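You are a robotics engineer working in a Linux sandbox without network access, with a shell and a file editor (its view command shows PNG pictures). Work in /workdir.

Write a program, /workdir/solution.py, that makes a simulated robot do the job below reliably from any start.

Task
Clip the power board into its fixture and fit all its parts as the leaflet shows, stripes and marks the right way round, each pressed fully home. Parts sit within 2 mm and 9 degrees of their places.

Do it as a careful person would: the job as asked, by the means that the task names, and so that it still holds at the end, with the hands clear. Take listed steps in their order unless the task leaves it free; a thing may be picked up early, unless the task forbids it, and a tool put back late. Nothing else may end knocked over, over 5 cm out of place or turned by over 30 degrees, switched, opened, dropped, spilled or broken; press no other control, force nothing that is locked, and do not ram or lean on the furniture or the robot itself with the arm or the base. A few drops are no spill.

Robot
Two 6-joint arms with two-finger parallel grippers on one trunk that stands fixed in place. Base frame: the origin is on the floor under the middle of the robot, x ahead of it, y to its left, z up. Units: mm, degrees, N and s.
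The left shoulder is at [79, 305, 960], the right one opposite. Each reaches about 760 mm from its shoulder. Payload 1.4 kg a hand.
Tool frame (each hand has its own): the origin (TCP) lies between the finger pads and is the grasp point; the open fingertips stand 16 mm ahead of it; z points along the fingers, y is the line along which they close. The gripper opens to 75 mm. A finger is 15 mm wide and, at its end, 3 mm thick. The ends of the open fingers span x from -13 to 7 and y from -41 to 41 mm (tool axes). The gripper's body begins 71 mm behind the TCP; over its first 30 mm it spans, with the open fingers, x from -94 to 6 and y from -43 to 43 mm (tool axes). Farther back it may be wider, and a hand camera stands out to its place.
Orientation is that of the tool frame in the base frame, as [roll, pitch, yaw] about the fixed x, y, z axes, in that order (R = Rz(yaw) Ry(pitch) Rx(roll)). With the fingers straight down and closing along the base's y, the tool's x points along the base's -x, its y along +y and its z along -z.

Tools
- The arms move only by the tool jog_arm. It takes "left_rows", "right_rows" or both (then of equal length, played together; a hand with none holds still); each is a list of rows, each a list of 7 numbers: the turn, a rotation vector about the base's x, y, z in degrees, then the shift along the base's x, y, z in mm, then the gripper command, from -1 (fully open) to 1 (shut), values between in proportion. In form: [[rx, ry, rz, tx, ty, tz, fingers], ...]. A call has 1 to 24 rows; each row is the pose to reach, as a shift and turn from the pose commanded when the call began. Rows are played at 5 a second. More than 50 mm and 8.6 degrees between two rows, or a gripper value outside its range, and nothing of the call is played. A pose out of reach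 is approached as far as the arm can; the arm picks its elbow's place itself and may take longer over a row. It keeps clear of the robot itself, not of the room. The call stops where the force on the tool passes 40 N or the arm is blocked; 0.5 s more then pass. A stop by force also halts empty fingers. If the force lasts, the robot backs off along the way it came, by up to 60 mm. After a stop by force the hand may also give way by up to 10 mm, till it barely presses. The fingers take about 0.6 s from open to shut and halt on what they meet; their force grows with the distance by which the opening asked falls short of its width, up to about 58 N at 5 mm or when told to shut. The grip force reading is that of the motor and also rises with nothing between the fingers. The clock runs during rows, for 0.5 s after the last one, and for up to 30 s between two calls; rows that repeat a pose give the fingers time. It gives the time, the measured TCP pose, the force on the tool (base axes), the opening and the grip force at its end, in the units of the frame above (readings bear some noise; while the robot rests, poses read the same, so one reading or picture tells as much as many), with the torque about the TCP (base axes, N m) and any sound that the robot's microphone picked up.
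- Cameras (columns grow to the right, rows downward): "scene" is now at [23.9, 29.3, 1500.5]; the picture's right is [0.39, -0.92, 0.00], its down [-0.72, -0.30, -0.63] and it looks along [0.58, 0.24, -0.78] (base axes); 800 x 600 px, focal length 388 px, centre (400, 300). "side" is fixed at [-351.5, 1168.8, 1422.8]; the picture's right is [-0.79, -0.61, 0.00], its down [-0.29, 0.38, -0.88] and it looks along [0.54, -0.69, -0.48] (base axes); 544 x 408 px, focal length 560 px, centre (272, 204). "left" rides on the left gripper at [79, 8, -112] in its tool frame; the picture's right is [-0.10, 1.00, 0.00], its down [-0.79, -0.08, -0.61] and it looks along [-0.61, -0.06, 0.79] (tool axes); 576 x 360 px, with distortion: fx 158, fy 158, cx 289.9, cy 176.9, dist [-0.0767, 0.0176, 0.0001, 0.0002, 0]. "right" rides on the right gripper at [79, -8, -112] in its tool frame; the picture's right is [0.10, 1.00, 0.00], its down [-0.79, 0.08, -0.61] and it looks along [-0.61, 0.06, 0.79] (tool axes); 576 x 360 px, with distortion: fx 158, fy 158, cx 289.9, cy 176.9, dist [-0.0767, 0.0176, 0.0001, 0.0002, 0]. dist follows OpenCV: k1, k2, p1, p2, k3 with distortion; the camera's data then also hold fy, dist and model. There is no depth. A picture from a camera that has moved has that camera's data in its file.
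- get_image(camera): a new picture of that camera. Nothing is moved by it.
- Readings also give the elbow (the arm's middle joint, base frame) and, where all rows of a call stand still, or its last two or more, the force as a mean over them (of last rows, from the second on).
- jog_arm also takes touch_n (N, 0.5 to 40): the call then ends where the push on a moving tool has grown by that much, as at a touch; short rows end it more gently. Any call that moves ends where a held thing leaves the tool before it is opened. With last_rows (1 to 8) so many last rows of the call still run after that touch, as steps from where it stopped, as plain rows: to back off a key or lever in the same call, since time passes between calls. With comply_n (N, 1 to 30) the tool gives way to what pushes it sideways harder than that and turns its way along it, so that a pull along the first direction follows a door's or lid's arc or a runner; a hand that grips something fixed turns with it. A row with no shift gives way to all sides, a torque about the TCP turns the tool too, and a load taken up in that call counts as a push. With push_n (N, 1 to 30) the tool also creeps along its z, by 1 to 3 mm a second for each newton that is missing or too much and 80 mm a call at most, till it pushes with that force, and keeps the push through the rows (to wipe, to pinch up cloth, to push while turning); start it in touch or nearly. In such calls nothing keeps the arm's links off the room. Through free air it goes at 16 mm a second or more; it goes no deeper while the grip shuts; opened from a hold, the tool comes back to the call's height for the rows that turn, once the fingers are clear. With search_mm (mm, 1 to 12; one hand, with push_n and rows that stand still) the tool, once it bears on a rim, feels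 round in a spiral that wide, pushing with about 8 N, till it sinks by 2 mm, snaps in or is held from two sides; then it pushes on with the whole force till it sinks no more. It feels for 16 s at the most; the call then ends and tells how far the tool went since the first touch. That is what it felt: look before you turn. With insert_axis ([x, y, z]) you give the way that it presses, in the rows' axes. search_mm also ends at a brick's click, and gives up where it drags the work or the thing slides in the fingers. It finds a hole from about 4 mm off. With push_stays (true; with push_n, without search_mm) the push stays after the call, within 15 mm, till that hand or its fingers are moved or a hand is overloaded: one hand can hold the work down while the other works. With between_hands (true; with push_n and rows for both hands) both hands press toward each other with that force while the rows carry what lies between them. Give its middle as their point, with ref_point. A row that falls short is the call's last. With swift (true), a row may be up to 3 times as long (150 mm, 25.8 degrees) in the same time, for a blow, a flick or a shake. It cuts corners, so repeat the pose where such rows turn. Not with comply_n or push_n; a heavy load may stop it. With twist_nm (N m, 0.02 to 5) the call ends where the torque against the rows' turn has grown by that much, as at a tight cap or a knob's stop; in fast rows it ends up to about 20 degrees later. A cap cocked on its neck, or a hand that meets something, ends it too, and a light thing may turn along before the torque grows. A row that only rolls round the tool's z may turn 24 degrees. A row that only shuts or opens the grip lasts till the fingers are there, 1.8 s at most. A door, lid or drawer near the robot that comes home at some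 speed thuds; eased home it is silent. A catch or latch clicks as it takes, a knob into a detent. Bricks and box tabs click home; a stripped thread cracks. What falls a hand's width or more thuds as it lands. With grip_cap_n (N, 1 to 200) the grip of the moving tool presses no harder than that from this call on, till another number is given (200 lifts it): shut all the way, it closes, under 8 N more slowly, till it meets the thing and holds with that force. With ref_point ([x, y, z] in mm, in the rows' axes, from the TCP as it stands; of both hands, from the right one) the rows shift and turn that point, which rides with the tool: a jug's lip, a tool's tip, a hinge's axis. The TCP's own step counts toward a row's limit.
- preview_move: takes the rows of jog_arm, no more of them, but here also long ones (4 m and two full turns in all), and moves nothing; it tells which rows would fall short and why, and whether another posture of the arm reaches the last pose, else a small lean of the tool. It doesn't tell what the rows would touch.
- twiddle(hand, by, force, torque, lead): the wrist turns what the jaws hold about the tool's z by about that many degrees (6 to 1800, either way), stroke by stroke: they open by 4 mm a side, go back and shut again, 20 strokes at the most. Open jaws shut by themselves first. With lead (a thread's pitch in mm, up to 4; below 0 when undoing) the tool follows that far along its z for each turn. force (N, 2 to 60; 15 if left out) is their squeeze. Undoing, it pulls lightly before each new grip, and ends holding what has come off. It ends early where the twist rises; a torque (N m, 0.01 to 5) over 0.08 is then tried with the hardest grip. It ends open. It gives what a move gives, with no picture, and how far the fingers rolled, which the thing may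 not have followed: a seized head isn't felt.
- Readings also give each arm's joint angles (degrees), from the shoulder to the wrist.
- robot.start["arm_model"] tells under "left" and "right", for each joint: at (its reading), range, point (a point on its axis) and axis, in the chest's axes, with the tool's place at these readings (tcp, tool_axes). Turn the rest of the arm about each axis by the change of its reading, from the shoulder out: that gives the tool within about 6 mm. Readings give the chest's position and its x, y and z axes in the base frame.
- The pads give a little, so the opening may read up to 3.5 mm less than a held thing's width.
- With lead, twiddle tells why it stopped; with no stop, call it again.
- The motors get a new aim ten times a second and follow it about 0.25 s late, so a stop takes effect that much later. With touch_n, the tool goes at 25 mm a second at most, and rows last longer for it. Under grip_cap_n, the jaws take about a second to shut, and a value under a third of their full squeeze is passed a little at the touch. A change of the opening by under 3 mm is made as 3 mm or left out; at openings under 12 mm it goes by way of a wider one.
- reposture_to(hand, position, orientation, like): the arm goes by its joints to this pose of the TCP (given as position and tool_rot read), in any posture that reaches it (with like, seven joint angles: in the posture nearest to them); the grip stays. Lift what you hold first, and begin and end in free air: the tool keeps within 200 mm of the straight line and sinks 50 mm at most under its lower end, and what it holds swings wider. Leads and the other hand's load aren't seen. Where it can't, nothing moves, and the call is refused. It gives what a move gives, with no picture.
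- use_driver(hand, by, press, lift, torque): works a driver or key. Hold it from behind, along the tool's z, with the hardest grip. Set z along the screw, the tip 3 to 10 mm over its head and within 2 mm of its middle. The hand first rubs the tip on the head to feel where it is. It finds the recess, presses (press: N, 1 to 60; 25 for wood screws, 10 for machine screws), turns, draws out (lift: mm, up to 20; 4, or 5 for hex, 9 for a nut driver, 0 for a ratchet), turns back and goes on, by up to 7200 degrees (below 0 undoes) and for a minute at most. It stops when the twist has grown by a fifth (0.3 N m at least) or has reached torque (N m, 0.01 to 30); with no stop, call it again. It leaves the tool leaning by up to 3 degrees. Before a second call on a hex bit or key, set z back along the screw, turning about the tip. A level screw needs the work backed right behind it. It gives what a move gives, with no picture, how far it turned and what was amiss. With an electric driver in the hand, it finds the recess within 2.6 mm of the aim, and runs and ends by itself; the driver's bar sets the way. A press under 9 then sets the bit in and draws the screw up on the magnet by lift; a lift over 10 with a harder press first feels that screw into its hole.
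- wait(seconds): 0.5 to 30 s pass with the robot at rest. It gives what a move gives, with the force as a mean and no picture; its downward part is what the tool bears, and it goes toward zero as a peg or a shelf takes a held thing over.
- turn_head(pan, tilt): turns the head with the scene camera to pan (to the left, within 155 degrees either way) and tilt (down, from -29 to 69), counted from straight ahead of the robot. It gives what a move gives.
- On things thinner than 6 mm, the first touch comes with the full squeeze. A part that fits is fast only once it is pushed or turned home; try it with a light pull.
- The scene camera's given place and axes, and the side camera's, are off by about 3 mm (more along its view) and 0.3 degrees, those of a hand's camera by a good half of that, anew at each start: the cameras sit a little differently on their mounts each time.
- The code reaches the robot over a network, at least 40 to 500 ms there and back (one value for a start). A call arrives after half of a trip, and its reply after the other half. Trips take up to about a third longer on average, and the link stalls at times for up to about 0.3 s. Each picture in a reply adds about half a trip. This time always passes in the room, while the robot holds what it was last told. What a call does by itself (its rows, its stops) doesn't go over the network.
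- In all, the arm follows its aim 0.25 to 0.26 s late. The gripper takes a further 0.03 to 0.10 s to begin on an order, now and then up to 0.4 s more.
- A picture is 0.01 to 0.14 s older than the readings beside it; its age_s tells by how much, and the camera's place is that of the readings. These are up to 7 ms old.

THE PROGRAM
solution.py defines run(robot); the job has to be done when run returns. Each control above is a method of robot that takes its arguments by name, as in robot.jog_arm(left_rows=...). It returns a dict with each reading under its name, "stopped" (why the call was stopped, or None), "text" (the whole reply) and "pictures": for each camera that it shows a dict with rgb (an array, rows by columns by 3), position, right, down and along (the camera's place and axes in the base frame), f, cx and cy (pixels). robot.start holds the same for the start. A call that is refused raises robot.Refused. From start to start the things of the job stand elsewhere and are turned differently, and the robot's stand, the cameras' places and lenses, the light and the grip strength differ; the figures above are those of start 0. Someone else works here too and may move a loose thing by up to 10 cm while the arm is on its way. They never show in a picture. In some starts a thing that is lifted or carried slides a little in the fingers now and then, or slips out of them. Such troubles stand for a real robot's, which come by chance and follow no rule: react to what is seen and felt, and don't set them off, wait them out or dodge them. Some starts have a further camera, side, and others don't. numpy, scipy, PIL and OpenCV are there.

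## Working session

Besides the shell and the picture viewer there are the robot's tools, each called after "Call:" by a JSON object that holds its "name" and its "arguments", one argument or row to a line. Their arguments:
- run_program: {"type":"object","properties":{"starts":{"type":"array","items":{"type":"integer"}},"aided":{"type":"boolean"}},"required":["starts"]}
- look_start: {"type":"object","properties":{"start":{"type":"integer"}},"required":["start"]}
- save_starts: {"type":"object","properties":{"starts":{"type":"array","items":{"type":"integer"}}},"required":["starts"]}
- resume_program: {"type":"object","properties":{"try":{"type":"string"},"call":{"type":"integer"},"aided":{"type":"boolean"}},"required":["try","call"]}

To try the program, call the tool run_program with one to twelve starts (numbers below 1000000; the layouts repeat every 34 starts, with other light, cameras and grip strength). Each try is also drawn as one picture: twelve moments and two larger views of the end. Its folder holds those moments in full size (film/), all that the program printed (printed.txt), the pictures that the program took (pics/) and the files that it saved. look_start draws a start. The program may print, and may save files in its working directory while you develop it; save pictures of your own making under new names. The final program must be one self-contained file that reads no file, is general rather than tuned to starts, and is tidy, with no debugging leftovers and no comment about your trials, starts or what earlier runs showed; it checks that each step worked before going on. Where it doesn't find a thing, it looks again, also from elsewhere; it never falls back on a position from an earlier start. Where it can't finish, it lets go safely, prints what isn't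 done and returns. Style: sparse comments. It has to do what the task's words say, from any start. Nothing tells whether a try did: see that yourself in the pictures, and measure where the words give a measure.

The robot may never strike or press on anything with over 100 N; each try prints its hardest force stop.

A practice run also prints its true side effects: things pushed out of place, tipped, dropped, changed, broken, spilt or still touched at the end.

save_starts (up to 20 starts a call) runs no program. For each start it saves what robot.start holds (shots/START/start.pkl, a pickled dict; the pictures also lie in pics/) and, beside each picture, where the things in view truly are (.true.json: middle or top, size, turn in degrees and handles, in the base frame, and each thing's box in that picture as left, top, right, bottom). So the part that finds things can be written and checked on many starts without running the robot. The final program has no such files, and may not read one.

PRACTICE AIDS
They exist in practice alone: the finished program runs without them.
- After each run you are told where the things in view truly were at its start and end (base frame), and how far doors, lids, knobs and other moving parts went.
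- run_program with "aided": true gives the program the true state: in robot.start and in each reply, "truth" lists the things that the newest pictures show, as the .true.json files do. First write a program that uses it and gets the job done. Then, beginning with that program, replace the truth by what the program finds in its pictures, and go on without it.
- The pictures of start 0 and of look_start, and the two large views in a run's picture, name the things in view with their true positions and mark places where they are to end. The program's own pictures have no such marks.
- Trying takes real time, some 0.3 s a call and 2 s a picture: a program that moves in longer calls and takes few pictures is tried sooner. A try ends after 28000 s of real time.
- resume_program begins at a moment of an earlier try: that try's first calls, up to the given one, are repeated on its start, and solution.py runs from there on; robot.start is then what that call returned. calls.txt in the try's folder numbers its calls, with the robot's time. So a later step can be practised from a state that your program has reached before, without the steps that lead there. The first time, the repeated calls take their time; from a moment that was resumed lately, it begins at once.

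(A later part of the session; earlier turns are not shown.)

```bash
cd /workdir && cat src/g_find.py src/e_grasps.py
```

```text
# ---------------------------------------------------------------- finding the things

class Map:
    """The table as a picture shows it, redrawn from straight above."""

    STEP = 2.0
    LEVEL = TABLE + 9
    LENS = Lens({"f": 5000 / STEP, "cx": 420, "cy": 210, "rgb": np.zeros((420, 840))})
    CAMERA = pose(np.array([[0, -1, 0], [-1, 0, 0], [0, 0, -1]]), (500, 0, LEVEL + 5000))
    POINTS = apply(CAMERA, 5000 * LENS.rays((0, 0, 840, 420)))

    def __init__(self, picture):
        self.source, self.uv = picture, picture.project(self.POINTS).astype(np.float32)
        self.whole = (0, 0, picture.lens.width, picture.lens.height)
        self.free = ~grow(np.isfinite(nearest(picture, self.whole)), 2)
        self.shown = (self.warp(self.free) > 0.99) & (norm(self.POINTS - picture.camera[:3, 3], axis=2) < 1.9 * (picture.camera[2, 3] - TABLE))
        rgb = self.warp(picture.rgb)
        hues = shades(blur(rgb, 1.5))[..., :2]
        bluish = self.shown & (hues[..., 1] < -10)
        self.colour = np.median(rgb[bluish], 0) if bluish.any() else np.zeros(3, np.float32)
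        self.plain = self.shown & (norm(hues - shades(self.colour)[:2], axis=2) < 0.55 * norm(shades(self.colour)[:2]))
        self.picture = Picture(self.LENS, np.where(self.shown[..., None], rgb, self.colour), self.CAMERA)

    def warp(self, img):
        return cv2.remap(img.astype(np.float32), self.uv, None, cv2.INTER_LINEAR)

    @classmethod
    def at(cls, img, places):
        u, v = np.clip(cls.LENS.project(apply(inv(cls.CAMERA), places)).round().astype(int), 0, (839, 419)).T
        return img[v, u]

    def cover(self, things):
        return self.warp(np.isfinite(nearest(replace(self.source, others=things), self.whole))) > 0.5

    def table(self):
        """The table's top, with all that is on it."""
        _, labels, stats, _ = cv2.connectedComponentsWithStats(cv2.erode(self.plain.astype(np.uint8), np.ones((5, 5))))
        largest = np.argmax(np.r_[0, stats[1:, cv2.CC_STAT_AREA]])
        hull = cv2.convexHull(cv2.findNonZero((labels == largest).astype(np.uint8)))
        return cv2.fillConvexPoly(np.zeros(labels.shape, np.uint8), hull, 1) > 0

    def greenest(self):
        red, yellow, _ = np.moveaxis(shades(self.picture.rgb), -1, 0)
        u, v = cv2.minMaxLoc(blur(((red < -25) & (yellow > -5)).astype(np.float32), 25))[3]
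        return self.POINTS[v, u]

    def locate(self, model, level, yaws, tilt=0.1, keep=2, middle=CAMERA[:3, 3], reach=800):
        """Where a flat thing lies."""
        middle = middle * (1, 1, 0) + level * UP
        poses = [pose(rz(rad(yaw)), middle) for yaw in yaws]
        found = Search(self.picture, middle, norm(model.box.half), reach).best(model, poses, keep, -1e8)
        fits = [fit(self.source, model, T, spread((8, 8, tilt), (tilt, tilt, 6)), (2.5, 2.5, 1.5, 0.8, 0)) for _, T in found]
        return max(fits, key=lambda e: e.gain, default=Estimate(poses[0], None))

    def oddness(self, things):
        """How much each spot differs from the bare table and the big things on it."""
        seen = self.source.rgb.astype(np.float32)
        drawn, cover = np.zeros_like(seen), np.zeros(seen.shape[:2], bool)
        for k, (model, T) in enumerate(things):
            c = fit(replace(self.source, others=self.source.others + things[k + 1:]), model, T, spread(3, 0.5), (2, 1, 0, 0)).last
            if c:
                drawn[c.cut][c.region], cover[c.cut][c.region] = c.drawn[c.region], True
        table = np.where((cover | ~self.free)[..., None], fill_in(seen, self.free & ~cover, 8), seen).astype(np.uint8)
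        size = 2 * int(40 * self.source.lens.f / (self.source.camera[2, 3] - TABLE)) + 1
        expected, seen = blur(np.where(cover[..., None], drawn, cv2.medianBlur(table, size)).astype(np.float32), 0.6), blur(seen, 0.6)
        shadow = np.clip(seen.sum(2) / (expected.sum(2) + 1), 0.5, 1)[..., None]
        expected, seen, around = shades(expected * shadow), shades(seen), np.ones((3, 3))
        more, less = np.maximum(seen - cv2.dilate(expected, around), 0), np.maximum(cv2.erode(expected, around) - seen, 0)
        return self.warp(norm(more + less, axis=2)) * self.shown

    def blobs(self, oddness, least):
        """The places where something seems to lie, the plainest first."""
        within = np.hypot(self.POINTS[..., 0] - 60, np.abs(self.POINTS[..., 1]) - 300) < 770
        strength, places = blur(np.minimum(oddness, 30) * within, 2.5), []
        while strength.max() > least and len(places) < 25:
            spot = cv2.minMaxLoc(strength)[3]
            weight = cv2.circle(np.zeros_like(strength), spot, 11, 1, -1) * strength ** 2
            places.append(np.tensordot(weight, self.POINTS, 2) / weight.sum())
            cv2.circle(strength, spot, 15, 0, -1)
        return places


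class Scout(Bench):
    def nearer(self, place):
        return self.arms["left" if place[1] > 0 else "right"]

    def spare(self):
        return [part for part in self.parts if not part.slot and not part.holder]

    def bodies(self, own=None):
        """What hides the table from the head's camera, or from an arm's own: the robot, and the parts that are held or fitted."""
        balls = np.concatenate([limbs(arm.hand, arm.q)[:-2] for arm in self.arms.values() if arm is not own])
        arms = Model([Solid("black", *[near(c, 55) for c in P]) for P in balls])
        hands = [(gripper(arm.hand, round(arm.gap), arm is not own), arm.tool) for arm in self.arms.values()]
        return [(PLINTH, np.eye(4)), (arms, np.eye(4))] + hands + self.loose(self.board, *self.spare())

    def find_fixture(self, view):
        found = view.locate(OPEN_FIXTURE, TABLE + 11.1, range(-130, -45, 8))
        if found.match < 0.4:
            raise Trouble("the fixture is not to be seen")
        level = pose(rz(heading(found.T)), (*found.T[:2, 3], TABLE + 11.1))
        self.fixture = Thing(self.belief, "fixture", Kind(OPEN_FIXTURE), level, spread(0.01, 0.001))
        self.clips = dict.fromkeys(PIVOTS, 0)

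    def find_board(self, view):
        for reach in (60, 800):
            found = view.locate(BOARD.model, TABLE + 18, range(0, 360, 6), 6, 4, view.greenest(), reach)
            if found.match > 0.5 and found.presence > 0.3 and found.gain > 0:
                break
        else:
            raise Trouble("the board is not to be seen")
        self.board = Thing(self.belief, "board", BOARD, found.T, spread(6, 4))
        self.board.rivals = [(pose(rz(math.pi)), 0.0)]

    def find_leaflet(self, picture):
        F, found = self.fixture.T, []
        for x in (-120, 0, 120):
            poses = [pose(F[:3, :3] @ rz(rad(turn)), apply(F, (x, 240, TABLE - F[2, 3]))) for turn in range(-30, 31, 6)]
            found += Search(picture, apply(poses[5], LEAFLET.middle), 280, 100).best(LEAFLET, poses, 1)
        fits = [fit(picture, LEAFLET, T, spread((12, 12, 0.1), (0.5, 0.1, 4)), (4, 2.5, 1.5, 0.8)) for _, T in found]
        self.furnished(fits)
        return [(LEAFLET, e.T) for e in sorted(fits, key=lambda e: -e.gain)[:1] if e.match > 0.2 and e.presence > 0.3]

    def furnished(self, finds):
        pass

    def survey(self, pan=0, least=13):
        """Goes over the whole table with the head's camera; gives the places where unknown things lie."""
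        for arm in self.arms.values():
            self.park(arm)
        self.rig.take(self.rig.robot.turn_head(pan=pan, tilt=56))
        picture, self.unknown = self.rig.picture("scene"), []
        self.chart(replace(picture, others=self.bodies()))
        view = Map(replace(picture, others=self.bodies() + self.leaflet))
        oddness = view.oddness(self.flats()) * self.top
        self.plain = cv2.distanceTransform((self.top & view.plain & (oddness < 9)).astype(np.uint8), cv2.DIST_L2, 3) * Map.STEP
        for part in self.spare():
            cover = view.cover([(part.model, part.T)])
            if (cover & view.shown).sum() > 0.7 * cover.sum() and np.mean(oddness[cover & view.shown] > 8) < 0.2:
                self.parts.remove(part)
        return self.strays(view, oddness, least)

    def overlook(self, patch, least=13):
        """The same for a patch of the table, with a hand's camera."""
        arm = self.nearer(patch.middle)
        self.make_way(arm, patch.middle)
        if not self.face(arm, patch):
            return []
        shot = View(self, arm)
        if patch is self.fixture:
            shot.observe(patch)
        view = Map(replace(shot.picture(), others=self.bodies(arm) + self.leaflet))
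        return self.strays(view, view.oddness(self.flats()) * (self.top | view.table()), least)

    def strays(self, view, oddness, least):
        self.charted(view, oddness)
        self.lookout = view.source.camera[:3, 3]
        if not self.mounted:
            oddness[(np.abs(apply(inv(self.fixture.T), Map.POINTS)[..., :2]) < (93, 58)).all(2)] *= 1.8
        return view.blobs(oddness * ~grow(view.cover(self.loose(self.mounted and self.board, *self.tentative())), 3), least)

    def chart(self, picture):
        """Finds the big things."""
        view = Map(picture)
        self.top = view.table()
        if not self.fixture:
            self.find_fixture(view)
        if not self.board:
            self.find_board(view)
        self.leaflet = self.leaflet or self.find_leaflet(picture)
        self.furniture, ahead = [], deg(heading(self.fixture.T))
        for model, span in zip(PLATES + (REST,), (45, 90, 90)):
            found = Map(replace(picture, others=picture.others + self.leaflet + self.flats())).locate(model, TABLE, ahead + np.arange(-span, span, 9))
            self.furnished([found])
            if found.match > 0.4 and found.presence > 0.3 and found.gain > 0:
                self.furniture.append((model, found.T))
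        self.props = [] if self.mounted else [(Model([Solid("white", 100, 85, (-40, -3))]), self.board.T)]

    def charted(self, *a):
        pass

    def flats(self):
        return self.furniture + [(FIXTURE, self.fixture.T), (BOARD.model, self.board.T)] + self.clip_poses()

    def bare(self, spots):
        return Map.at(self.plain, spots) > 27

    def ground(self, place, radius):
        """The lowest and the highest level that a thing at some place may lie on."""
        ring = np.array([(r * math.cos(a), r * math.sin(a)) for r in (0, radius / 2, radius) for a in rad(range(0, 360, 45))])
        levels = np.arange(TABLE, TABLE + 25, 0.5)
        P = np.dstack([np.broadcast_to((place[:2] + ring)[:, None], (len(ring), len(levels), 2)), np.tile(levels, (len(ring), 1))])
        inside = np.any([model.distance(apply(inv(T), P)) < 0.25 for model, T in self.flats() if model is not CLIP], 0)
        tops = np.where(inside, levels, TABLE).max(1)
        return tops.min(), tops.max()

    def sieve(self, picture, place):
        def on_table(spots):
            return Map.at(self.top, spots) | (norm((spots - place)[:, :2], axis=1) < 25)
        picture = replace(picture, others=picture.others + self.leaflet)
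        return Sieve(picture, np.r_[place[:2], np.mean(self.ground(place, 15)) + 12], 28, self.flats(), on_table)

    def guesses(self, search, place, name):
        """The poses in which a kind of part would explain a picture best, with the doubt that goes with each."""
        kind = KINDS[name]
        size, found = norm(kind.model.box.half), []
        low, high = self.ground(place, size)
        level, uneven = (low + high) / 2, min(high - low, 10)
        for k, (gain, T) in enumerate(search.best(kind.model, lying(kind.rests, place, level, 20 - 5 * kind.shiny), 8, -500 * kind.shiny)):
            gain, T = search.climb(kind.model, gain, T, range(0 if uneven > 2 and k < 4 else 2, 3))
            cov = spread((5, 5, 3 + uneven / 2), (5 + uneven / 2, 5 + uneven / 2, 8), pose(T[:3, :3].T, kind.model.middle))
            cov += spread(0, 30 * (np.arange(3) == kind.axis))
            estimate = fit(search.picture, kind.model, T, cov, (1.2, 0.7, 0, 0))
            if estimate.match + estimate.presence / 2 > 0.72 and min(estimate.match, estimate.presence) > 0.3 and estimate.gain > -30:
                found.append(((estimate.gain + 0.6 * gain) * (1 - 0.15 * kind.oddity(estimate.T)), estimate, T, cov))
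        return sorted(found, key=lambda guess: -guess[0])

    def missing(self):
        return [name for name in KINDS if sum(part.name == name and part.merit > TRUSTED for part in self.parts) < sum(slot.kind == name for slot in SLOTS)]

    def classify(self, picture, place, wanted, least=0.075):
        """The kinds of part that a picture may show at a place, the best first: score, merit (that for its size), name and guesses."""
        search, level, likely, found = self.sieve(picture, place), np.mean(self.ground(place, 15)), [], []
        keen = wanted if len(wanted) < 3 else ()
        for name, kind in KINDS.items():
            rests = kind.rests if name in keen else kind.rests[:6:2]
            likely += [(*best, name) for best in search.best(kind.model, lying(rests, place, level, 30), 1, -100 - 400 * kind.shiny)]
        likely.sort(key=lambda entry: -entry[0])
        for k, (gain, T, name) in enumerate(likely):
            model = KINDS[name].model
            if name in keen or k < 3 and gain > 0.3 * likely[0][0] or name in wanted and KINDS[name].shiny:
                guesses = self.guesses(search, apply(T, model.middle) if gain > 0 else place, name)
                guesses = [guess for guess in guesses if norm((apply(guess[1].T, model.middle) - place)[:2]) < 50]
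                size = ConvexHull(model.hull).area * (picture.lens.f / norm(T[:3, 3] - picture.camera[:3, 3])) ** 1.5
                if guesses and guesses[0][0] > least * size and not self.belongs(picture, guesses[0][1]):
                    score = guesses[0][0] * 0.6 ** sum(dud == name and norm((spot - place)[:2]) < 20 for dud, spot in self.duds)
                    found.append((score, score / size, name, guesses))
        self.identified(place, found)
        return sorted(found, key=lambda entry: -entry[0])

    def identify(self, lump):
        """Takes stock of the part at a lump's place, from a second side where the first leaves doubt."""
        place, arm, done = lump.middle, self.nearer(lump.middle), False
        self.make_way(arm, place)
        for lead, least in ((1.6, 0.13), (0.5, 0.075)):
            if done or not self.face(arm, lump, shun=[(lump.model, lump.T)]):
                break
            view = View(self, arm)
            lump.eyes.append(apply(inv(lump.T), arm.eye))
            while self.missing() and not self.explained(place):
                found = self.classify(view.picture(), place, self.missing(), least)
                score, merit, name, guesses = next((entry for entry in found if entry[2] in self.missing()), (0, 0, None, None))
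                if score <= lead * max([0] + [entry[0] for entry in found if entry[2] != name]) or not self.enter(view, merit, name, guesses):
                    break
                done = True
        if not done and len(self.missing()) < 3:
            self.barren.append(place)

    def enter(self, view, merit, name, guesses):
        """Notes a part in place of the tentative ones there; tells whether the looks from different sides make it certain."""
        part = Thing(self.belief, name, KINDS[name], guesses[0][1].T, np.eye(6))
        earlier = [old for old in self.tentative() if norm(old.middle - part.middle) < 15]
        self.parts = [old for old in self.parts if old not in earlier] + [part]
        self.recognise(view, part, guesses)
        part.spotted = view.arm.eye
        part.merit = merit + sum(old.merit for old in earlier if old.name == name and norm(old.spotted - part.spotted) > 50)
        return part.merit > TRUSTED

    def explained(self, place):
        """Whether a known part lies at a place, or stood in the way when that was seen."""
        line = place + np.outer(range(0, 31, 6), unit(self.lookout - place))
        return any(part.merit > TRUSTED and (part.model.distance(apply(inv(part.world), line)) < (11, 4, 2, 2, 2, 2)).any() for part in self.parts)

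    def belongs(self, picture, found):
        """Whether what looks like a part is as well explained by one of the big things."""
        whole = np.zeros(picture.rgb.shape[:2])
        for model, T in self.flats():
            if found.last and model.distance(apply(inv(T), found.T[:3, 3])) < 30:
                c = fit(picture, model, T, spread(3, 4 if model is CLIP else 0.6), (2, 1, 0, 0)).last
                if c:
                    whole[c.cut] = np.maximum(whole[c.cut], c.gains)
        return not found.last or np.minimum(whole[found.last.cut], found.last.gains).clip(0).sum() > 0.6 * found.last.gains.clip(0).sum()

    def recognise(self, view, part, guesses):
        """Takes the best guess for a part's pose, and keeps the others in mind."""
        (_, best, T, cov), kind = guesses[0], part.kind
        part.put(T, cov)
        view.accept(part, view.measure(part, best.T))
        part.rivals = []
        part.suspect(kind.flips + [inv(best.T) @ other.T for _, other, _, _ in guesses[1:]], 0)
        view.weigh(part)

    def identified(self, *a):
        pass

    def in_fixture(self, place):
        return (np.abs(apply(inv(self.fixture.T), place)[:2]) < (140, 100)).all()

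    def inspect(self, places):
        """Takes a close look at the places that no known part accounts for; till the board is in, only in the fixture."""
        kept = [lump for lump in self.unknown if all(norm((lump[1][:3, 3] - place)[:2]) > 30 for place in places)]
        self.unknown = [(LUMP.model, pose(None, (*place[:2], TABLE))) for place in places] + kept
        while self.missing():
            efforts = [self.effort(T[:3, 3]) + 400 * k / len(self.missing()) if self.mounted or self.in_fixture(T[:3, 3]) else np.inf for k, (_, T) in enumerate(self.unknown)]
            if not np.isfinite(efforts).any():
                return
            lump = Thing(Belief(), "lump", LUMP, self.unknown.pop(int(np.argmin(efforts)))[1], np.eye(6))
            if not self.explained(lump.middle) and all(norm(lump.middle - place) > 12 for place in self.barren):
                self.identify(lump)
        self.unknown = []

    def effort(self, place):
        return norm(self.nearer(place).tip - place)

    def take_stock(self):
        """Looks for the missing parts, with the head and then from the hands, till all are known."""
        patches = [partial(self.overlook, Thing(Belief(), "patch", BOARD, pose(None, (x, s * y, TABLE)), np.eye(6)))
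                   for x, y in ((260, 200), (260, 620), (520, 480), (580, 150)) for s in (-1, 1)]
        self.barren = []
        for look in (self.survey, *patches[:2], partial(self.overlook, self.fixture, 7), partial(self.survey, 0, 8), *patches[2:],
                     partial(self.survey, 25, 7), partial(self.survey, -25, 7)):
            self.inspect(look())
            if not self.missing():
                return


# ---------------------------------------------------------------- room and grasps

def clearance(poses, balls, obstacles, most=30.0):
    """How far balls that ride on each of some poses stay from the obstacles, up to a most."""
    if len(poses) * len(balls) > 100000:
        return np.concatenate([clearance(half, balls, obstacles, most) for half in np.array_split(poses, 2)])
    P = apply(poses, balls[:, :3]).reshape(-1, 3).astype(np.float32)
    radii = np.tile(balls[:, 3], len(poses))
    gaps = np.full(len(P), most)
    for model, T in obstacles:
        Q = apply(inv(T), P)
        close = np.flatnonzero((np.abs(Q - model.box.centre) - model.box.half).max(1) - radii < gaps)
        if len(close):
            gaps[close] = np.minimum(gaps[close], model.distance(Q[close]) - radii[close])
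    return gaps.reshape(len(poses), -1).min(1) if len(poses) else gaps


def height(poses, balls):
    return (poses[:, 2, :3] @ balls[:, :3].T - balls[:, 3]).min(1) + poses[:, 2, 3] - TABLE


def apart(hand, q, other):
    """Room between the arms' links, at joint angles of one and of the other."""
    gaps = norm(limbs(hand, q)[..., None, :] - limbs(OTHER[hand], other)[..., None, :, :], axis=-1) - 85
    gaps[..., -2:, -2:] = np.inf
    return gaps.min((-1, -2))


def rim(model, T):
    """Small balls on the edges of a thing."""
    P = np.concatenate([model.hull[::len(model.hull) // 24 + 1], model.box.corners * 0.5 + model.middle * 0.5])
    if model.box.half.max() > 50:
        P = np.concatenate([P, [(x, y, -0.8) for x in np.linspace(-100, 100, 11) for y in np.linspace(-65, 65, 8)]])
    return np.c_[apply(T, P), np.zeros(len(P))]


@dataclass
class Grasps:
    """Tool poses in a part's frame, the part's width there, and what each costs."""
    T: np.ndarray
    width: np.ndarray
    cost: np.ndarray

    def __getitem__(self, which):
        return Grasps(self.T[which], self.width[which], self.cost[which])

    def __len__(self):
        return len(self.T)

    def plus(self, cost):
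        """These grasps with a further cost, the cheapest first, without the impossible ones."""
        total = self.cost + cost
        return Grasps(self.T, self.width, total)[np.argsort(total)[:np.isfinite(total).sum()]]

    def sample(self, n):
        return self[draw(self.cost, n)]

    @staticmethod
    def join(sets):
        return Grasps(*(np.concatenate([getattr(s, name) for s in sets]) for name in ("T", "width", "cost")))


CHANCE = np.random.default_rng(0)


def draw(costs, n):
    """Which n to look into: mostly cheap ones."""
    return np.argsort(costs - 0.3 * CHANCE.gumbel(size=len(costs)))[:n]


def tight(gap, least):
    return np.where(gap > least, (2.2 / np.maximum(gap - least + 1.5, 1)) ** 2, np.inf)


def together(hand, givers, takers):
    """The cost of both grippers being on a part, for each pair of grasps."""
    rel = inv(givers.T)[:, None] @ takers.T
    gaps = np.where(rel[..., 2, 2] < 0.6, 8.0, -1.0)
    for a, b in itertools.product(np.unique(givers.width), np.unique(takers.width)):
        for own, other, count in ((a, b + 10, 16), (a + 6, b, 16), (a, b + 10, None), (a + 6, b, None)):
            which = (gaps > 3) & (givers.width == a)[:, None] & (takers.width == b)
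            room = clearance(rel[which], bulk(OTHER[hand], other)[:count], [(gripper(hand, own), np.eye(4))], 8.0)
            gaps[which] = np.minimum(gaps[which], room)
    return tight(gaps, 3)


def weakness(kind, face, T):
    """From 0 for a full grip to over 1 for one that can't be trusted."""
    u, v = (face.across + 1) % 3, (face.across + 2) % 3
    steps = np.linspace(-0.92, 0.92, 12)
    spots = np.tile(face.centre, (144, 1))
    spots[:, [u, v]] += np.array(list(itertools.product(steps, steps))) * face.half[[u, v]]
    x, _, z = np.moveaxis(apply(inv(T), spots), -1, 0)
    touch = (z < 16) & (z > -4) & (x < EDGE) & (x > FINGER[0][1] + 0.9 * (z - 16))
    count = touch.sum(1) + 1e-6
    centre = touch @ spots / count[:, None]
    reach = np.sqrt(np.maximum(touch @ (spots * spots).sum(1) / count - (centre * centre).sum(1), 1e-6))
    narrow = min(face.half[u], face.half[v])
    area = count / 36 * face.half[u] * face.half[v] * max(3.5 / narrow, 1)
    off = norm((centre - kind.model.middle)[:, [k for k in (u, v) if k != 2]], axis=1) * (kind is not BOARD)
    return (2.0 / reach) ** 2 + (35 / area) ** 2 + (off / 9) ** 2


@lru_cache(None)
def grasps(kind, rough=False):
    """Ways to hold a part; the rough ones, end to end, only serve to move it on the table."""
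    sets = []
    for face in (kind.ends, *kind.makeshift) if rough else kind.pinches:
        a, u, v = face.across, (face.across + 1) % 3, (face.across + 2) % 3
        n = 12000 if kind.axis is None and kind is not BOARD else 60000
        turn, flip = CHANCE.uniform(0, 2 * math.pi, n), CHANCE.choice((-1, 1), n)
        y, z = flip[:, None] * np.eye(3)[a], np.outer(np.cos(turn), np.eye(3)[u]) + np.outer(np.sin(turn), np.eye(3)[v])
        x = np.cross(y, z)
        tip = face.centre + CHANCE.uniform(-1, 1, (n, 3)) * np.maximum(face.half, 7) * (np.arange(3) != a)
        T, width = pose(np.stack([x, y, z], -1), tip - 16 * z - 0.75 * x), round(2 * face.half[a])
        cost = np.concatenate([weakness(kind, face, some) for some in np.array_split(T, n // 3000)])
        found = Grasps(T, np.full(n, width), cost + rough)[(cost < 1.3) & (((tip - face.centre) * z).sum(1) < 9)]
        found = found[np.concatenate([clearance(some, bulk("left", width), [(kind.model, np.eye(4))], 1.0) > -1.2
                                      for some in np.array_split(found.T, n // 3000)])]
        if kind is BOARD:
            found = found.plus(0.1 * tight(height(found.T, bulk("left", width)) + TABLE, 0))
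        if kind.axis is not None:
            found.T = pose(about(kind.axis, CHANCE.uniform(0, math.pi, len(found)))) @ found.T
        sets.append(found)
    return Grasps.join(sets)
```

```bash
cd /workdir && cat src/d_robot.py; cat build.py mkdev.py; cat dev*.py | head -150; ls *.py | head -200 | tr '\n' ' '
```

```text
# ---------------------------------------------------------------- the robot and what it knows

class Trouble(Exception):
    """A step did not go as it should."""


class Belief:
    """The joint uncertainty of the arms' errors and the things' poses."""

    def __init__(self):
        self.cov, self.spans = np.zeros((0, 0)), {}

    def reset(self, owner, cov):
        if owner not in self.spans:
            self.spans[owner] = slice(len(self.cov), len(self.cov) + len(cov))
            self.cov = np.pad(self.cov, (0, len(cov)))
        span = self.spans[owner]
        self.cov[span], self.cov[:, span] = 0, 0
        self.cov[span, span] = cov

    def of(self, owner):
        return self.cov[self.spans[owner], self.spans[owner]]

    def blur(self, owner, cov, first=0, keep=1.0):
        span = slice(self.spans[owner].start + first, self.spans[owner].start + first + len(cov))
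        self.cov[span] *= keep
        self.cov[:, span] *= keep
        self.cov[span, span] += cov

    def effect(self, owner, J, first=0):
        H, start = np.zeros((6, len(self.cov))), self.spans[owner].start + first
        H[:, start:start + J.shape[1]] = J
        return H

    def update(self, H, before, after, change):
        K = self.cov @ H.T @ np.linalg.inv(before)
        self.cov -= K @ (before - after) @ K.T
        self.cov = (self.cov + self.cov.T) / 2
        for owner, span in self.spans.items():
            owner.correct(K[span] @ change)


UNPROVEN, FELT, SEEN, SETTLED = range(4)


class Thing:
    """Something to be moved; its pose T is given in the tool frame while an arm holds it."""

    def __init__(self, belief, name, kind, T, cov):
        self.belief, self.name, self.kind, self.model = belief, name, kind, kind.model
        self.merit, self.spotted, self.rivals, self.eyes = 0, None, [], []
        self.width, self.slides, self.tried, self.dazzling = 0, 0, [], False
        self.slot, self.credit, self.proof = None, 0, UNPROVEN
        self.put(T, cov)

    def put(self, T, cov, holder=None):
        self.T, self.holder, self.gauged = T, holder, None
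        self.belief.reset(self, cov)

    def correct(self, change):
        self.T = self.T @ twist(change)

    @property
    def world(self):
        return self.holder.tool @ self.T if self.holder else self.T

    @property
    def middle(self):
        return apply(self.world, self.model.middle)

    @property
    def grasp(self):
        return Grasps(inv(self.T)[None], np.array([self.width]), np.zeros(1))

    def doubt(self, shift, turn):
        """A spread about the middle, along the axes of the world or of the tool that holds it."""
        return spread(shift, turn, pose(self.T[:3, :3].T, self.model.middle))

    @property
    def doubtful(self):
        return any(score > -40 for _, score in self.rivals)

    def suspect(self, flips, score):
        """Takes further ways in which the part may be turned into account."""
        for F in flips:
            known = np.array([np.eye(4)] + [way for way, _ in self.rivals])
            if angle(F @ self.kind.alike[:, None], known).min() > 20:
                self.rivals.append((F, score))

    def lies_at(self, T, shift, turn):
        return norm(apply(T, self.model.middle) - self.middle) < shift and angle(T @ self.kind.alike, self.world).min() < turn

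    def unsettle(self):
        """Allows for a round part having rolled."""
        for S in self.kind.spins(30):
            self.suspect([S], -angle(S, np.eye(4)) / 6)

    def effect(self):
        H = self.belief.effect(self, np.eye(6))
        return H + adjoint(inv(self.T)) @ self.holder.effect() if self.holder else H


TIP = np.array([0.0, 0.0, 12.0])
MIDDLE = pose(None, (450, 0, 760))
WOBBLE = spread(1.3, 0.35, pose(None, (-20, 0, -60)))


class Arm:
    """One arm. Its errors are those of its stand, its joints' zeros, the posture at hand and its camera's seat."""

    def __init__(self, rig, hand):
        self.rig, self.hand, self.belief = rig, hand, rig.belief
        self.lag, self.lead, self.push = np.zeros(6), np.zeros(6), 0.0
        self.droop, self.friction, self.weight = rad([0, -0.1, -0.12, 0, 0, 0]), FRICTION, 0.0
        self.order, self.q, self.opening, self.strain, self.clamped, self.adrift = None, None, 75.0, np.zeros(6), 0, False
        self.forget()

    def forget(self):
        self.errors, self.calibrated = np.zeros(24), False
        self.belief.reset(self, block_diag(spread(15, 1), np.diag(rad([2.0] * 6) ** 2), WOBBLE, spread(2.5, 0.25)))

    def read(self, reply, anew):
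        self.reading = pose(Rotation.from_euler("xyz", reply[self.hand + "_tool_rot"], degrees=True).as_matrix(),
                            reply[self.hand + "_position"])
        self.force, self.gap = np.array(reply[self.hand + "_force"]), reply[self.hand + "_finger_gap"]
        q = inverse(self.hand, self.reading)
        if self.q is not None:
            moved = np.abs(q - self.q)
            keep = math.exp(-deg(moved.sum()) / 90)
            self.errors[12:18] *= keep
            self.belief.blur(self, (1 - keep ** 2) * WOBBLE, 12, keep)
            pull = np.tanh(self.pull(q) / (0.4 * FRICTION))
            self.lag = np.where(moved > rad(0.6), pull, np.clip(self.lag + (q - self.q) / BACKLASH, -1, 1))
        if anew:
            self.order = self.reading
        self.q, self.bent = q, sag(self.hand, q) - BACKLASH * self.lag - GIVE * self.strain

    def pull(self, q):
        """How far the order leads the joints against their friction."""
        return inverse(self.hand, self.order) - self.droop - self.strain / STIFFNESS - q

    def learn(self, before, share):
        """Puts what the joints fell short by, in a free move from some angles, down to droop and friction."""
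        way = np.sign(self.lead)
        short = self.pull(self.q) - way * self.friction
        short *= (way * short > 0) | (way * (self.q - before) > rad(0.3)) & (np.abs(self.lead) > self.friction)
        self.learned(short)
        self.droop = np.clip(self.droop + share * short, -0.015, 0.015)
        self.friction = np.clip(self.friction + 0.4 * share * way * short, 0.7 * FRICTION, 1.6 * FRICTION)

    def learned(self, short):
        pass

    def correct(self, change):
        self.errors += change

    @property
    def stand(self):
        return MIDDLE @ twist(self.errors[:6]) @ inv(MIDDLE)

    def poses(self, q):
        """Where the tool truly is at these readings."""
        return self.stand @ forward(self.hand, q + self.errors[6:12] + self.bent) @ twist(self.errors[12:18])

    def joints(self, T):
        """The readings at which the tool is truly at these poses."""
        q = inverse(self.hand, inv(self.stand) @ T @ inv(twist(self.errors[12:18]))) - self.errors[6:12]
        return q - (sag(self.hand, q) if q.ndim == 1 else self.bent)

    @property
    def tool(self):
        return self.poses(self.q)

    @property
    def tip(self):
        return apply(self.tool, TIP)

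    @property
    def eye(self):
        return apply(self.tool, self.seat[:3, 3])

    @property
    def seat(self):
        return mount(self.hand) @ twist(self.errors[18:])

    def effect(self):
        """How the errors move the tool, in its own frame."""
        frames = links(self.hand, self.q + self.errors[6:12])
        ways, points = axes(self.hand, frames)
        back = inv(frames[-1])
        by_joints = adjoint(back) @ np.vstack([np.cross(points, ways).T, ways.T])
        return self.belief.effect(self, np.hstack([adjoint(back @ MIDDLE), by_joints, np.eye(6)]))

    def rows(self, orders):
        return {self.hand + "_rows": [[*deg(Rotation.from_matrix(T[:3, :3] @ self.order[:3, :3].T).as_rotvec()).tolist(),
                                       *(T - self.order)[:3, 3].tolist(), self.squeeze] for T in orders]}

    def allowed(self, path):
        """Whether the robot itself finds that a path keeps clear of the other arm."""
        if norm(limbs(self.hand, path)[:, :, None] - limbs(OTHER[self.hand], self.rig.arms[OTHER[self.hand]].q), axis=-1).min() > 190:
            return True
        some = path[np.linspace(0, len(path) - 1, min(len(path), 24)).astype(int)]
        return "the other arm" not in self.rig.robot.preview_move(**self.rows(forward(self.hand, some)))["text"]

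    def play(self, orders, **options):
        """Runs through poses of the robot's own reckoning; tells whether nothing held it up."""
        for k in range(0, len(orders), 24):
            part = orders[k:k + 24]
            reply = self.rig.robot.jog_arm(**self.rows(part), **options)
            short = "out of reach" in reply["text"]
            if reply["stopped"] or short:
                self.strain, self.adrift = np.zeros(6), True
                self.rig.take(reply, self)
                if short:
                    self.reset()
            else:
                self.order = part[-1]
                self.rig.take(reply)
            if self.gap < self.clamped - 4:
                raise Trouble(f"the {self.hand} hand lost its hold")
            if reply["stopped"] or short:
                return False
        return True

    def follow(self, path, push=0.0, at=None, calm=0, **options):
        """Runs through joint angles, leading each joint by its friction; after the calm rows it comes to bear down on a point."""
        most, last, orders = self.friction + BACKLASH, self.q - BACKLASH * self.lag - GIVE * self.strain, []
        give, before = GIVE + 1 / STIFFNESS, self.strain
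        lead = np.clip(inverse(self.hand, self.order) - last - self.droop - give * before, -most, most)
        ways, points = axes(self.hand, links(self.hand, self.q + self.errors[6:12]))
        lever = apply(inv(self.stand), self.tip if at is None else at) - points
        self.strain = np.cross(ways, lever) @ ((self.weight - push) / 1000 * self.stand[2, :3])
        for q, strain in zip(path, [before] * calm + list(np.linspace(before, self.strain, len(path) - calm + 1)[1:])):
            share = np.minimum(np.abs(q - last) / rad(0.08), 1)
            lead, last = lead + share * (most * np.sign(q - last) - lead), q
            orders.append(forward(self.hand, np.clip(q + lead + self.droop + give * strain, *(LIMITS + (0.005, -0.005)).T)))
        self.lead, self.push = lead, push
        return self.play(fill(self.order, orders), **options)

    def glide(self, *goals, step=15, **options):
        """Moves the tool along straight lines."""
        return self.follow([self.joints(T) for T in fill(self.tool, goals, step, step / 3)], **options)

    def settle(self, goal, within=1.0, step=8, via=()):
        """Glides to a pose, and makes up for what friction leaves short."""
        known = self.droop, self.friction
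        for k in range(10):
            before = self.q
            if not self.glide(*(() if k else via), goal, step=step):
                raise Trouble(f"the {self.hand} hand was stopped")
            self.learn(before, 0.3 if k else 0.2)
            short = norm(self.tip - apply(goal, TIP))
            if short < within + min(0.1 * k * k, 2.5):
                return
            if short * k > 30:
                break
        self.adrift, (self.droop, self.friction) = True, known
        raise Trouble(f"the {self.hand} hand doesn't get to where it should")

    def arrive(self, path, goal):
        """Makes sure that a path has led to its goal; goes back some way if something holds the hand up."""
        if not self.adrift and norm(self.tip - apply(self.poses(goal), TIP)) < 9:
            return self.learn(path[max(len(path) - 3, 0)], 0.08)
        try:
            self.reset()
            self.settle(self.poses(goal), 3)
        except Trouble:
            self.follow(list(path[np.argmin(norm(path - self.q, axis=1))::-1][:8]))
            raise

    def bear(self, push, at=None, *goals):
        """Goes over to a downward force, where the tool stands or after passing some poses."""
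        path = [self.joints(T) for T in goals or [self.tool]]
        return self.follow(path + path[-1:] * int(1 + abs(push - self.push) / 3.5), push, at, len(path) - 1)

    def reset(self):
        """Makes the robot's order known again, in free air; edges away from the trunk if that is refused."""
        robot, self.adrift = self.rig.robot, False
        for _ in range(4):
            self.order, turn = self.reading, Rotation.from_matrix(self.reading[:3, :3]).as_euler("xyz", degrees=True)
            try:
                return self.rig.take(robot.reposture_to(hand=self.hand, position=self.order[:3, 3].tolist(), orientation=turn.tolist(),
                                                        like=self.rig.reply[self.hand + "_joint angles"]))
            except robot.Refused:
                away = [15, 0, 8] if berth(self.hand, self.q) < 50 else [0, 10 * SIDE[self.hand], 15]
                self.rig.take(robot.jog_arm(**{self.hand + "_rows": [[0, 0, 0, *away, self.squeeze]]}), self)

    @property
    def squeeze(self):
        return float(np.clip(1 - self.opening / 37.5, -1, 1))

    def grip(self, opening, **options):
        self.opening, self.clamped, self.weight = opening, 0, 0.0
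        self.play([self.order], **options)


def fill(start, goals, step=49, turn=8.4):
    """Poses along straight lines through the goals, in steps of limited size."""
    poses = []
    for goal in goals:
        d, v = goal[:3, 3] - start[:3, 3], Rotation.from_matrix(goal[:3, :3] @ start[:3, :3].T).as_rotvec()
        n = math.ceil(max(norm(d) / step, deg(norm(v)) / turn, 1))
        poses += [pose(rotation(v * k / n) @ start[:3, :3], start[:3, 3] + d * k / n) for k in range(1, n + 1)]
        start = goal
    return poses


class Rig:
    """The robot's controls and cameras."""

    def __init__(self, robot):
        self.robot, self.reply, self.belief, self.snapped = robot, robot.start, Belief(), False
        self.arms = {hand: Arm(self, hand) for hand in SIDE}
        self.lenses = {name: Lens(robot.start["pictures"][name]) for name in ("scene", *SIDE)}
        for arm in self.arms.values():
            arm.read(robot.start, True)

    def take(self, reply, stopped=None):
        self.reply = reply
        self.snapped |= "heard: snap" in reply["text"]
        for arm in self.arms.values():
            arm.read(reply, arm is stopped)

    def picture(self, name):
        reply = self.robot.get_image(camera=name)
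        self.snapped |= "heard: snap" in reply["text"]
        data = reply["pictures"][name]
        R = Rotation.from_matrix(np.stack([data["right"], data["down"], data["along"]], 1)).as_matrix()
        return Picture(self.lenses[name], data["rgb"], pose(R, data["position"]))
import glob,sys
s=''.join(open(f).read() for f in sorted(glob.glob('/workdir/src/*.py')))
open('/workdir/lib.py','w').write(s)
if len(sys.argv)>1: open('/workdir/solution.py','w').write(s)
import sys,time
wall=int(sys.argv[1]);args=sys.argv[2] if len(sys.argv)>2 else ''
open('/workdir/solution.py','w').write(f"import sys; sys.path.insert(0,'/workdir')\nfrom exp import *\nCAP[0]=5000;WALL[0]={int(time.time())+wall}\ndef run(robot): go(robot{args})\n")
import numpy as np,time,json,pickle,math
from kin import *
np.set_printoptions(precision=2,suppress=True,linewidth=200)
def pose(r,h): return T_(RR(r[h+'_tool_rot']),r[h+'_position'])
class Bot:
    def __init__(s,robot):
        s.r=robot; s.last=robot.start; s.cmd={h:pose(s.last,h) for h in SIDE}; s.g={h:-1 for h in SIDE}; s.shots=[]
    def T(s,h): return pose(s.last,h)
    def q(s,h): return ik(h,s.T(h))
    def rows(s,h,Ts,**kw):
        T0=s.cmd[h]
        rows=[[*map(float,Rot.from_matrix(T[:3,:3]@T0[:3,:3].T).as_rotvec(degrees=True)),*map(float,T[:3,3]-T0[:3,3]),s.g[h]] for T in Ts]
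        s.last=s.r.jog_arm(**{h+'_rows':rows},**kw); s.cmd[h]=Ts[-1]
        s.ok=True
        if 'now the measured one' in s.last['text'] or 'out of reach' in s.last['text']: s.cmd[h]=s.T(h); s.ok=False
        extra=[l for l in s.last['text'].split('\n') if l.split(':')[0] not in s.r.start and 'joints allow' not in l and 'stops so far' not in l and 'mean force' not in l]
        if extra: print('  TXT',extra)
        return s.last
    def line(s,h,T,step=35,hold=0,**kw):
        T0=s.cmd[h]; rv=Rot.from_matrix(T[:3,:3]@T0[:3,:3].T).as_rotvec(); d=T[:3,3]-T0[:3,3]
        n=int(max(1,np.ceil(np.linalg.norm(d)/step),np.ceil(np.degrees(np.linalg.norm(rv))/8)))
        Ts=[T_(Rot.from_rotvec(rv*k/n).as_matrix()@T0[:3,:3],T0[:3,3]+d*k/n) for k in range(1,n+1)]+[T]*hold
        for k in range(0,len(Ts),24): r=s.rows(h,Ts[k:k+24],**kw)
        return r
    def joint(s,h,T,hold=0):
        q0=ik(h,s.cmd[h]); q1=ik(h,T); assert margin(q1)>0,('unreachable',T[:3,3],margin(q1))
        for n in range(1,100):
            Ts=[fkq(h,q0+(q1-q0)*k/n) for k in range(n+1)]
            if all(np.linalg.norm(a[:3,3]-b[:3,3])<45 and Rot.from_matrix(a[:3,:3].T@b[:3,:3]).magnitude()<.14 for a,b in zip(Ts,Ts[1:])): break
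        Ts=Ts[1:]+[T]*hold
        for k in range(0,len(Ts),24):
            r=s.rows(h,Ts[k:k+24])
            if not s.ok: break
        return r
    def err(s,h): return np.degrees(ik(h,s.cmd[h])-s.q(h))
    def shot(s,cam,tag=''):
        r=s.r.get_image(camera=cam); p=dict(r['pictures'][cam]); p.update(cam=cam,tag=tag,truth=r.get('truth'),read={k:v for k,v in s.last.items() if k not in('pictures','text','truth')}); s.shots.append(p); return p
    def save(s): pickle.dump(s.shots,open('shots.pkl','wb'))

def camtool(h,cam,yaw,lean,roll=0):
    R=tool(yaw,lean,roll); return T_(R,np.array(cam)-R@[79,8*SIDE[h],-112])
def rowsfor(T0,Ts,g): return [[*map(float,Rot.from_matrix(T[:3,:3]@T0[:3,:3].T).as_rotvec(degrees=True)),*map(float,T[:3,3]-T0[:3,3]),g] for T in Ts]

CL={'front left swing clip':(-109,-28),'front right swing clip':(109,-28),'back left swing clip':(-109,28),'back right swing clip':(109,28)}
def things(t):
    if isinstance(t,dict): return t['things'] if 'things' in t else [x for v in t.values() for x in things(v)]
    return t
def fixture_from(tr):
    c={t['name']:np.array(t['pivot']) for t in tr if 'pivot' in t}
    A=np.array([CL[k] for k in c],float);B=np.array([c[k][:2] for k in c]);a,bb=A-A.mean(0),B-B.mean(0)
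    th=math.atan2((a[:,0]*bb[:,1]-a[:,1]*bb[:,0]).sum(),(a*bb).sum());f=B.mean(0)-rz(th)[:2,:2]@A.mean(0)
    return T_(rz(th),[*f,752]),len(c)
import sys; sys.path.insert(0,'/workdir')
from exp import *
CAP[0]=3700;WALL[0]=5400
def run(robot): go(robot)
build.py cr.py crop.py dabs.py dbg.py dev.py devsol.py dl.py ds.py e1.py e2.py e3.py e4.py e5.py e6.py e7.py e8.py ed.py ev.py evs.py exp.py fits.py full.py geo.py gv.py kin.py lg.py lib.py lr.py mkdev.py mock.py mont.py off.py ortho.py ov.py p1.py p2.py p3.py p4.py p5.py p6.py rot.py sm.py solution.py st.py sv.py t1.py t10.py t100.py t101.py t102.py t103.py t104.py t105.py t106.py t107.py t108.py t11.py t12.py t13.py t14.py t15.py t16.py t17.py t18.py t19.py t2.py t20.py t21.py t22.py t23.py t24.py t25.py t26.py t27.py t28.py t3.py t30.py t31.py t32.py t33.py t34.py t4.py t40.py t41.py t42.py t43.py t44.py t45.py t46.py t47.py t48.py t49.py t5.py t50.py t51.py t52.py t53.py t54.py t6.py t60.py t61.py t62.py t63.py t64.py t7.py t70.py t71.py t72.py t73.py t74.py t75.py t76.py t77.py t78.py t79.py t8.py t80.py t81.py t82.py t83.py t84.py t85.py t86.py t87.py t88.py t89.py t9.py t90.py t91.py t92.py t93.py t94.py t95.py t96.py t97.py t98.py tab.py tl.py tn.py tune.py vz.py vz2.py wt.py 
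```

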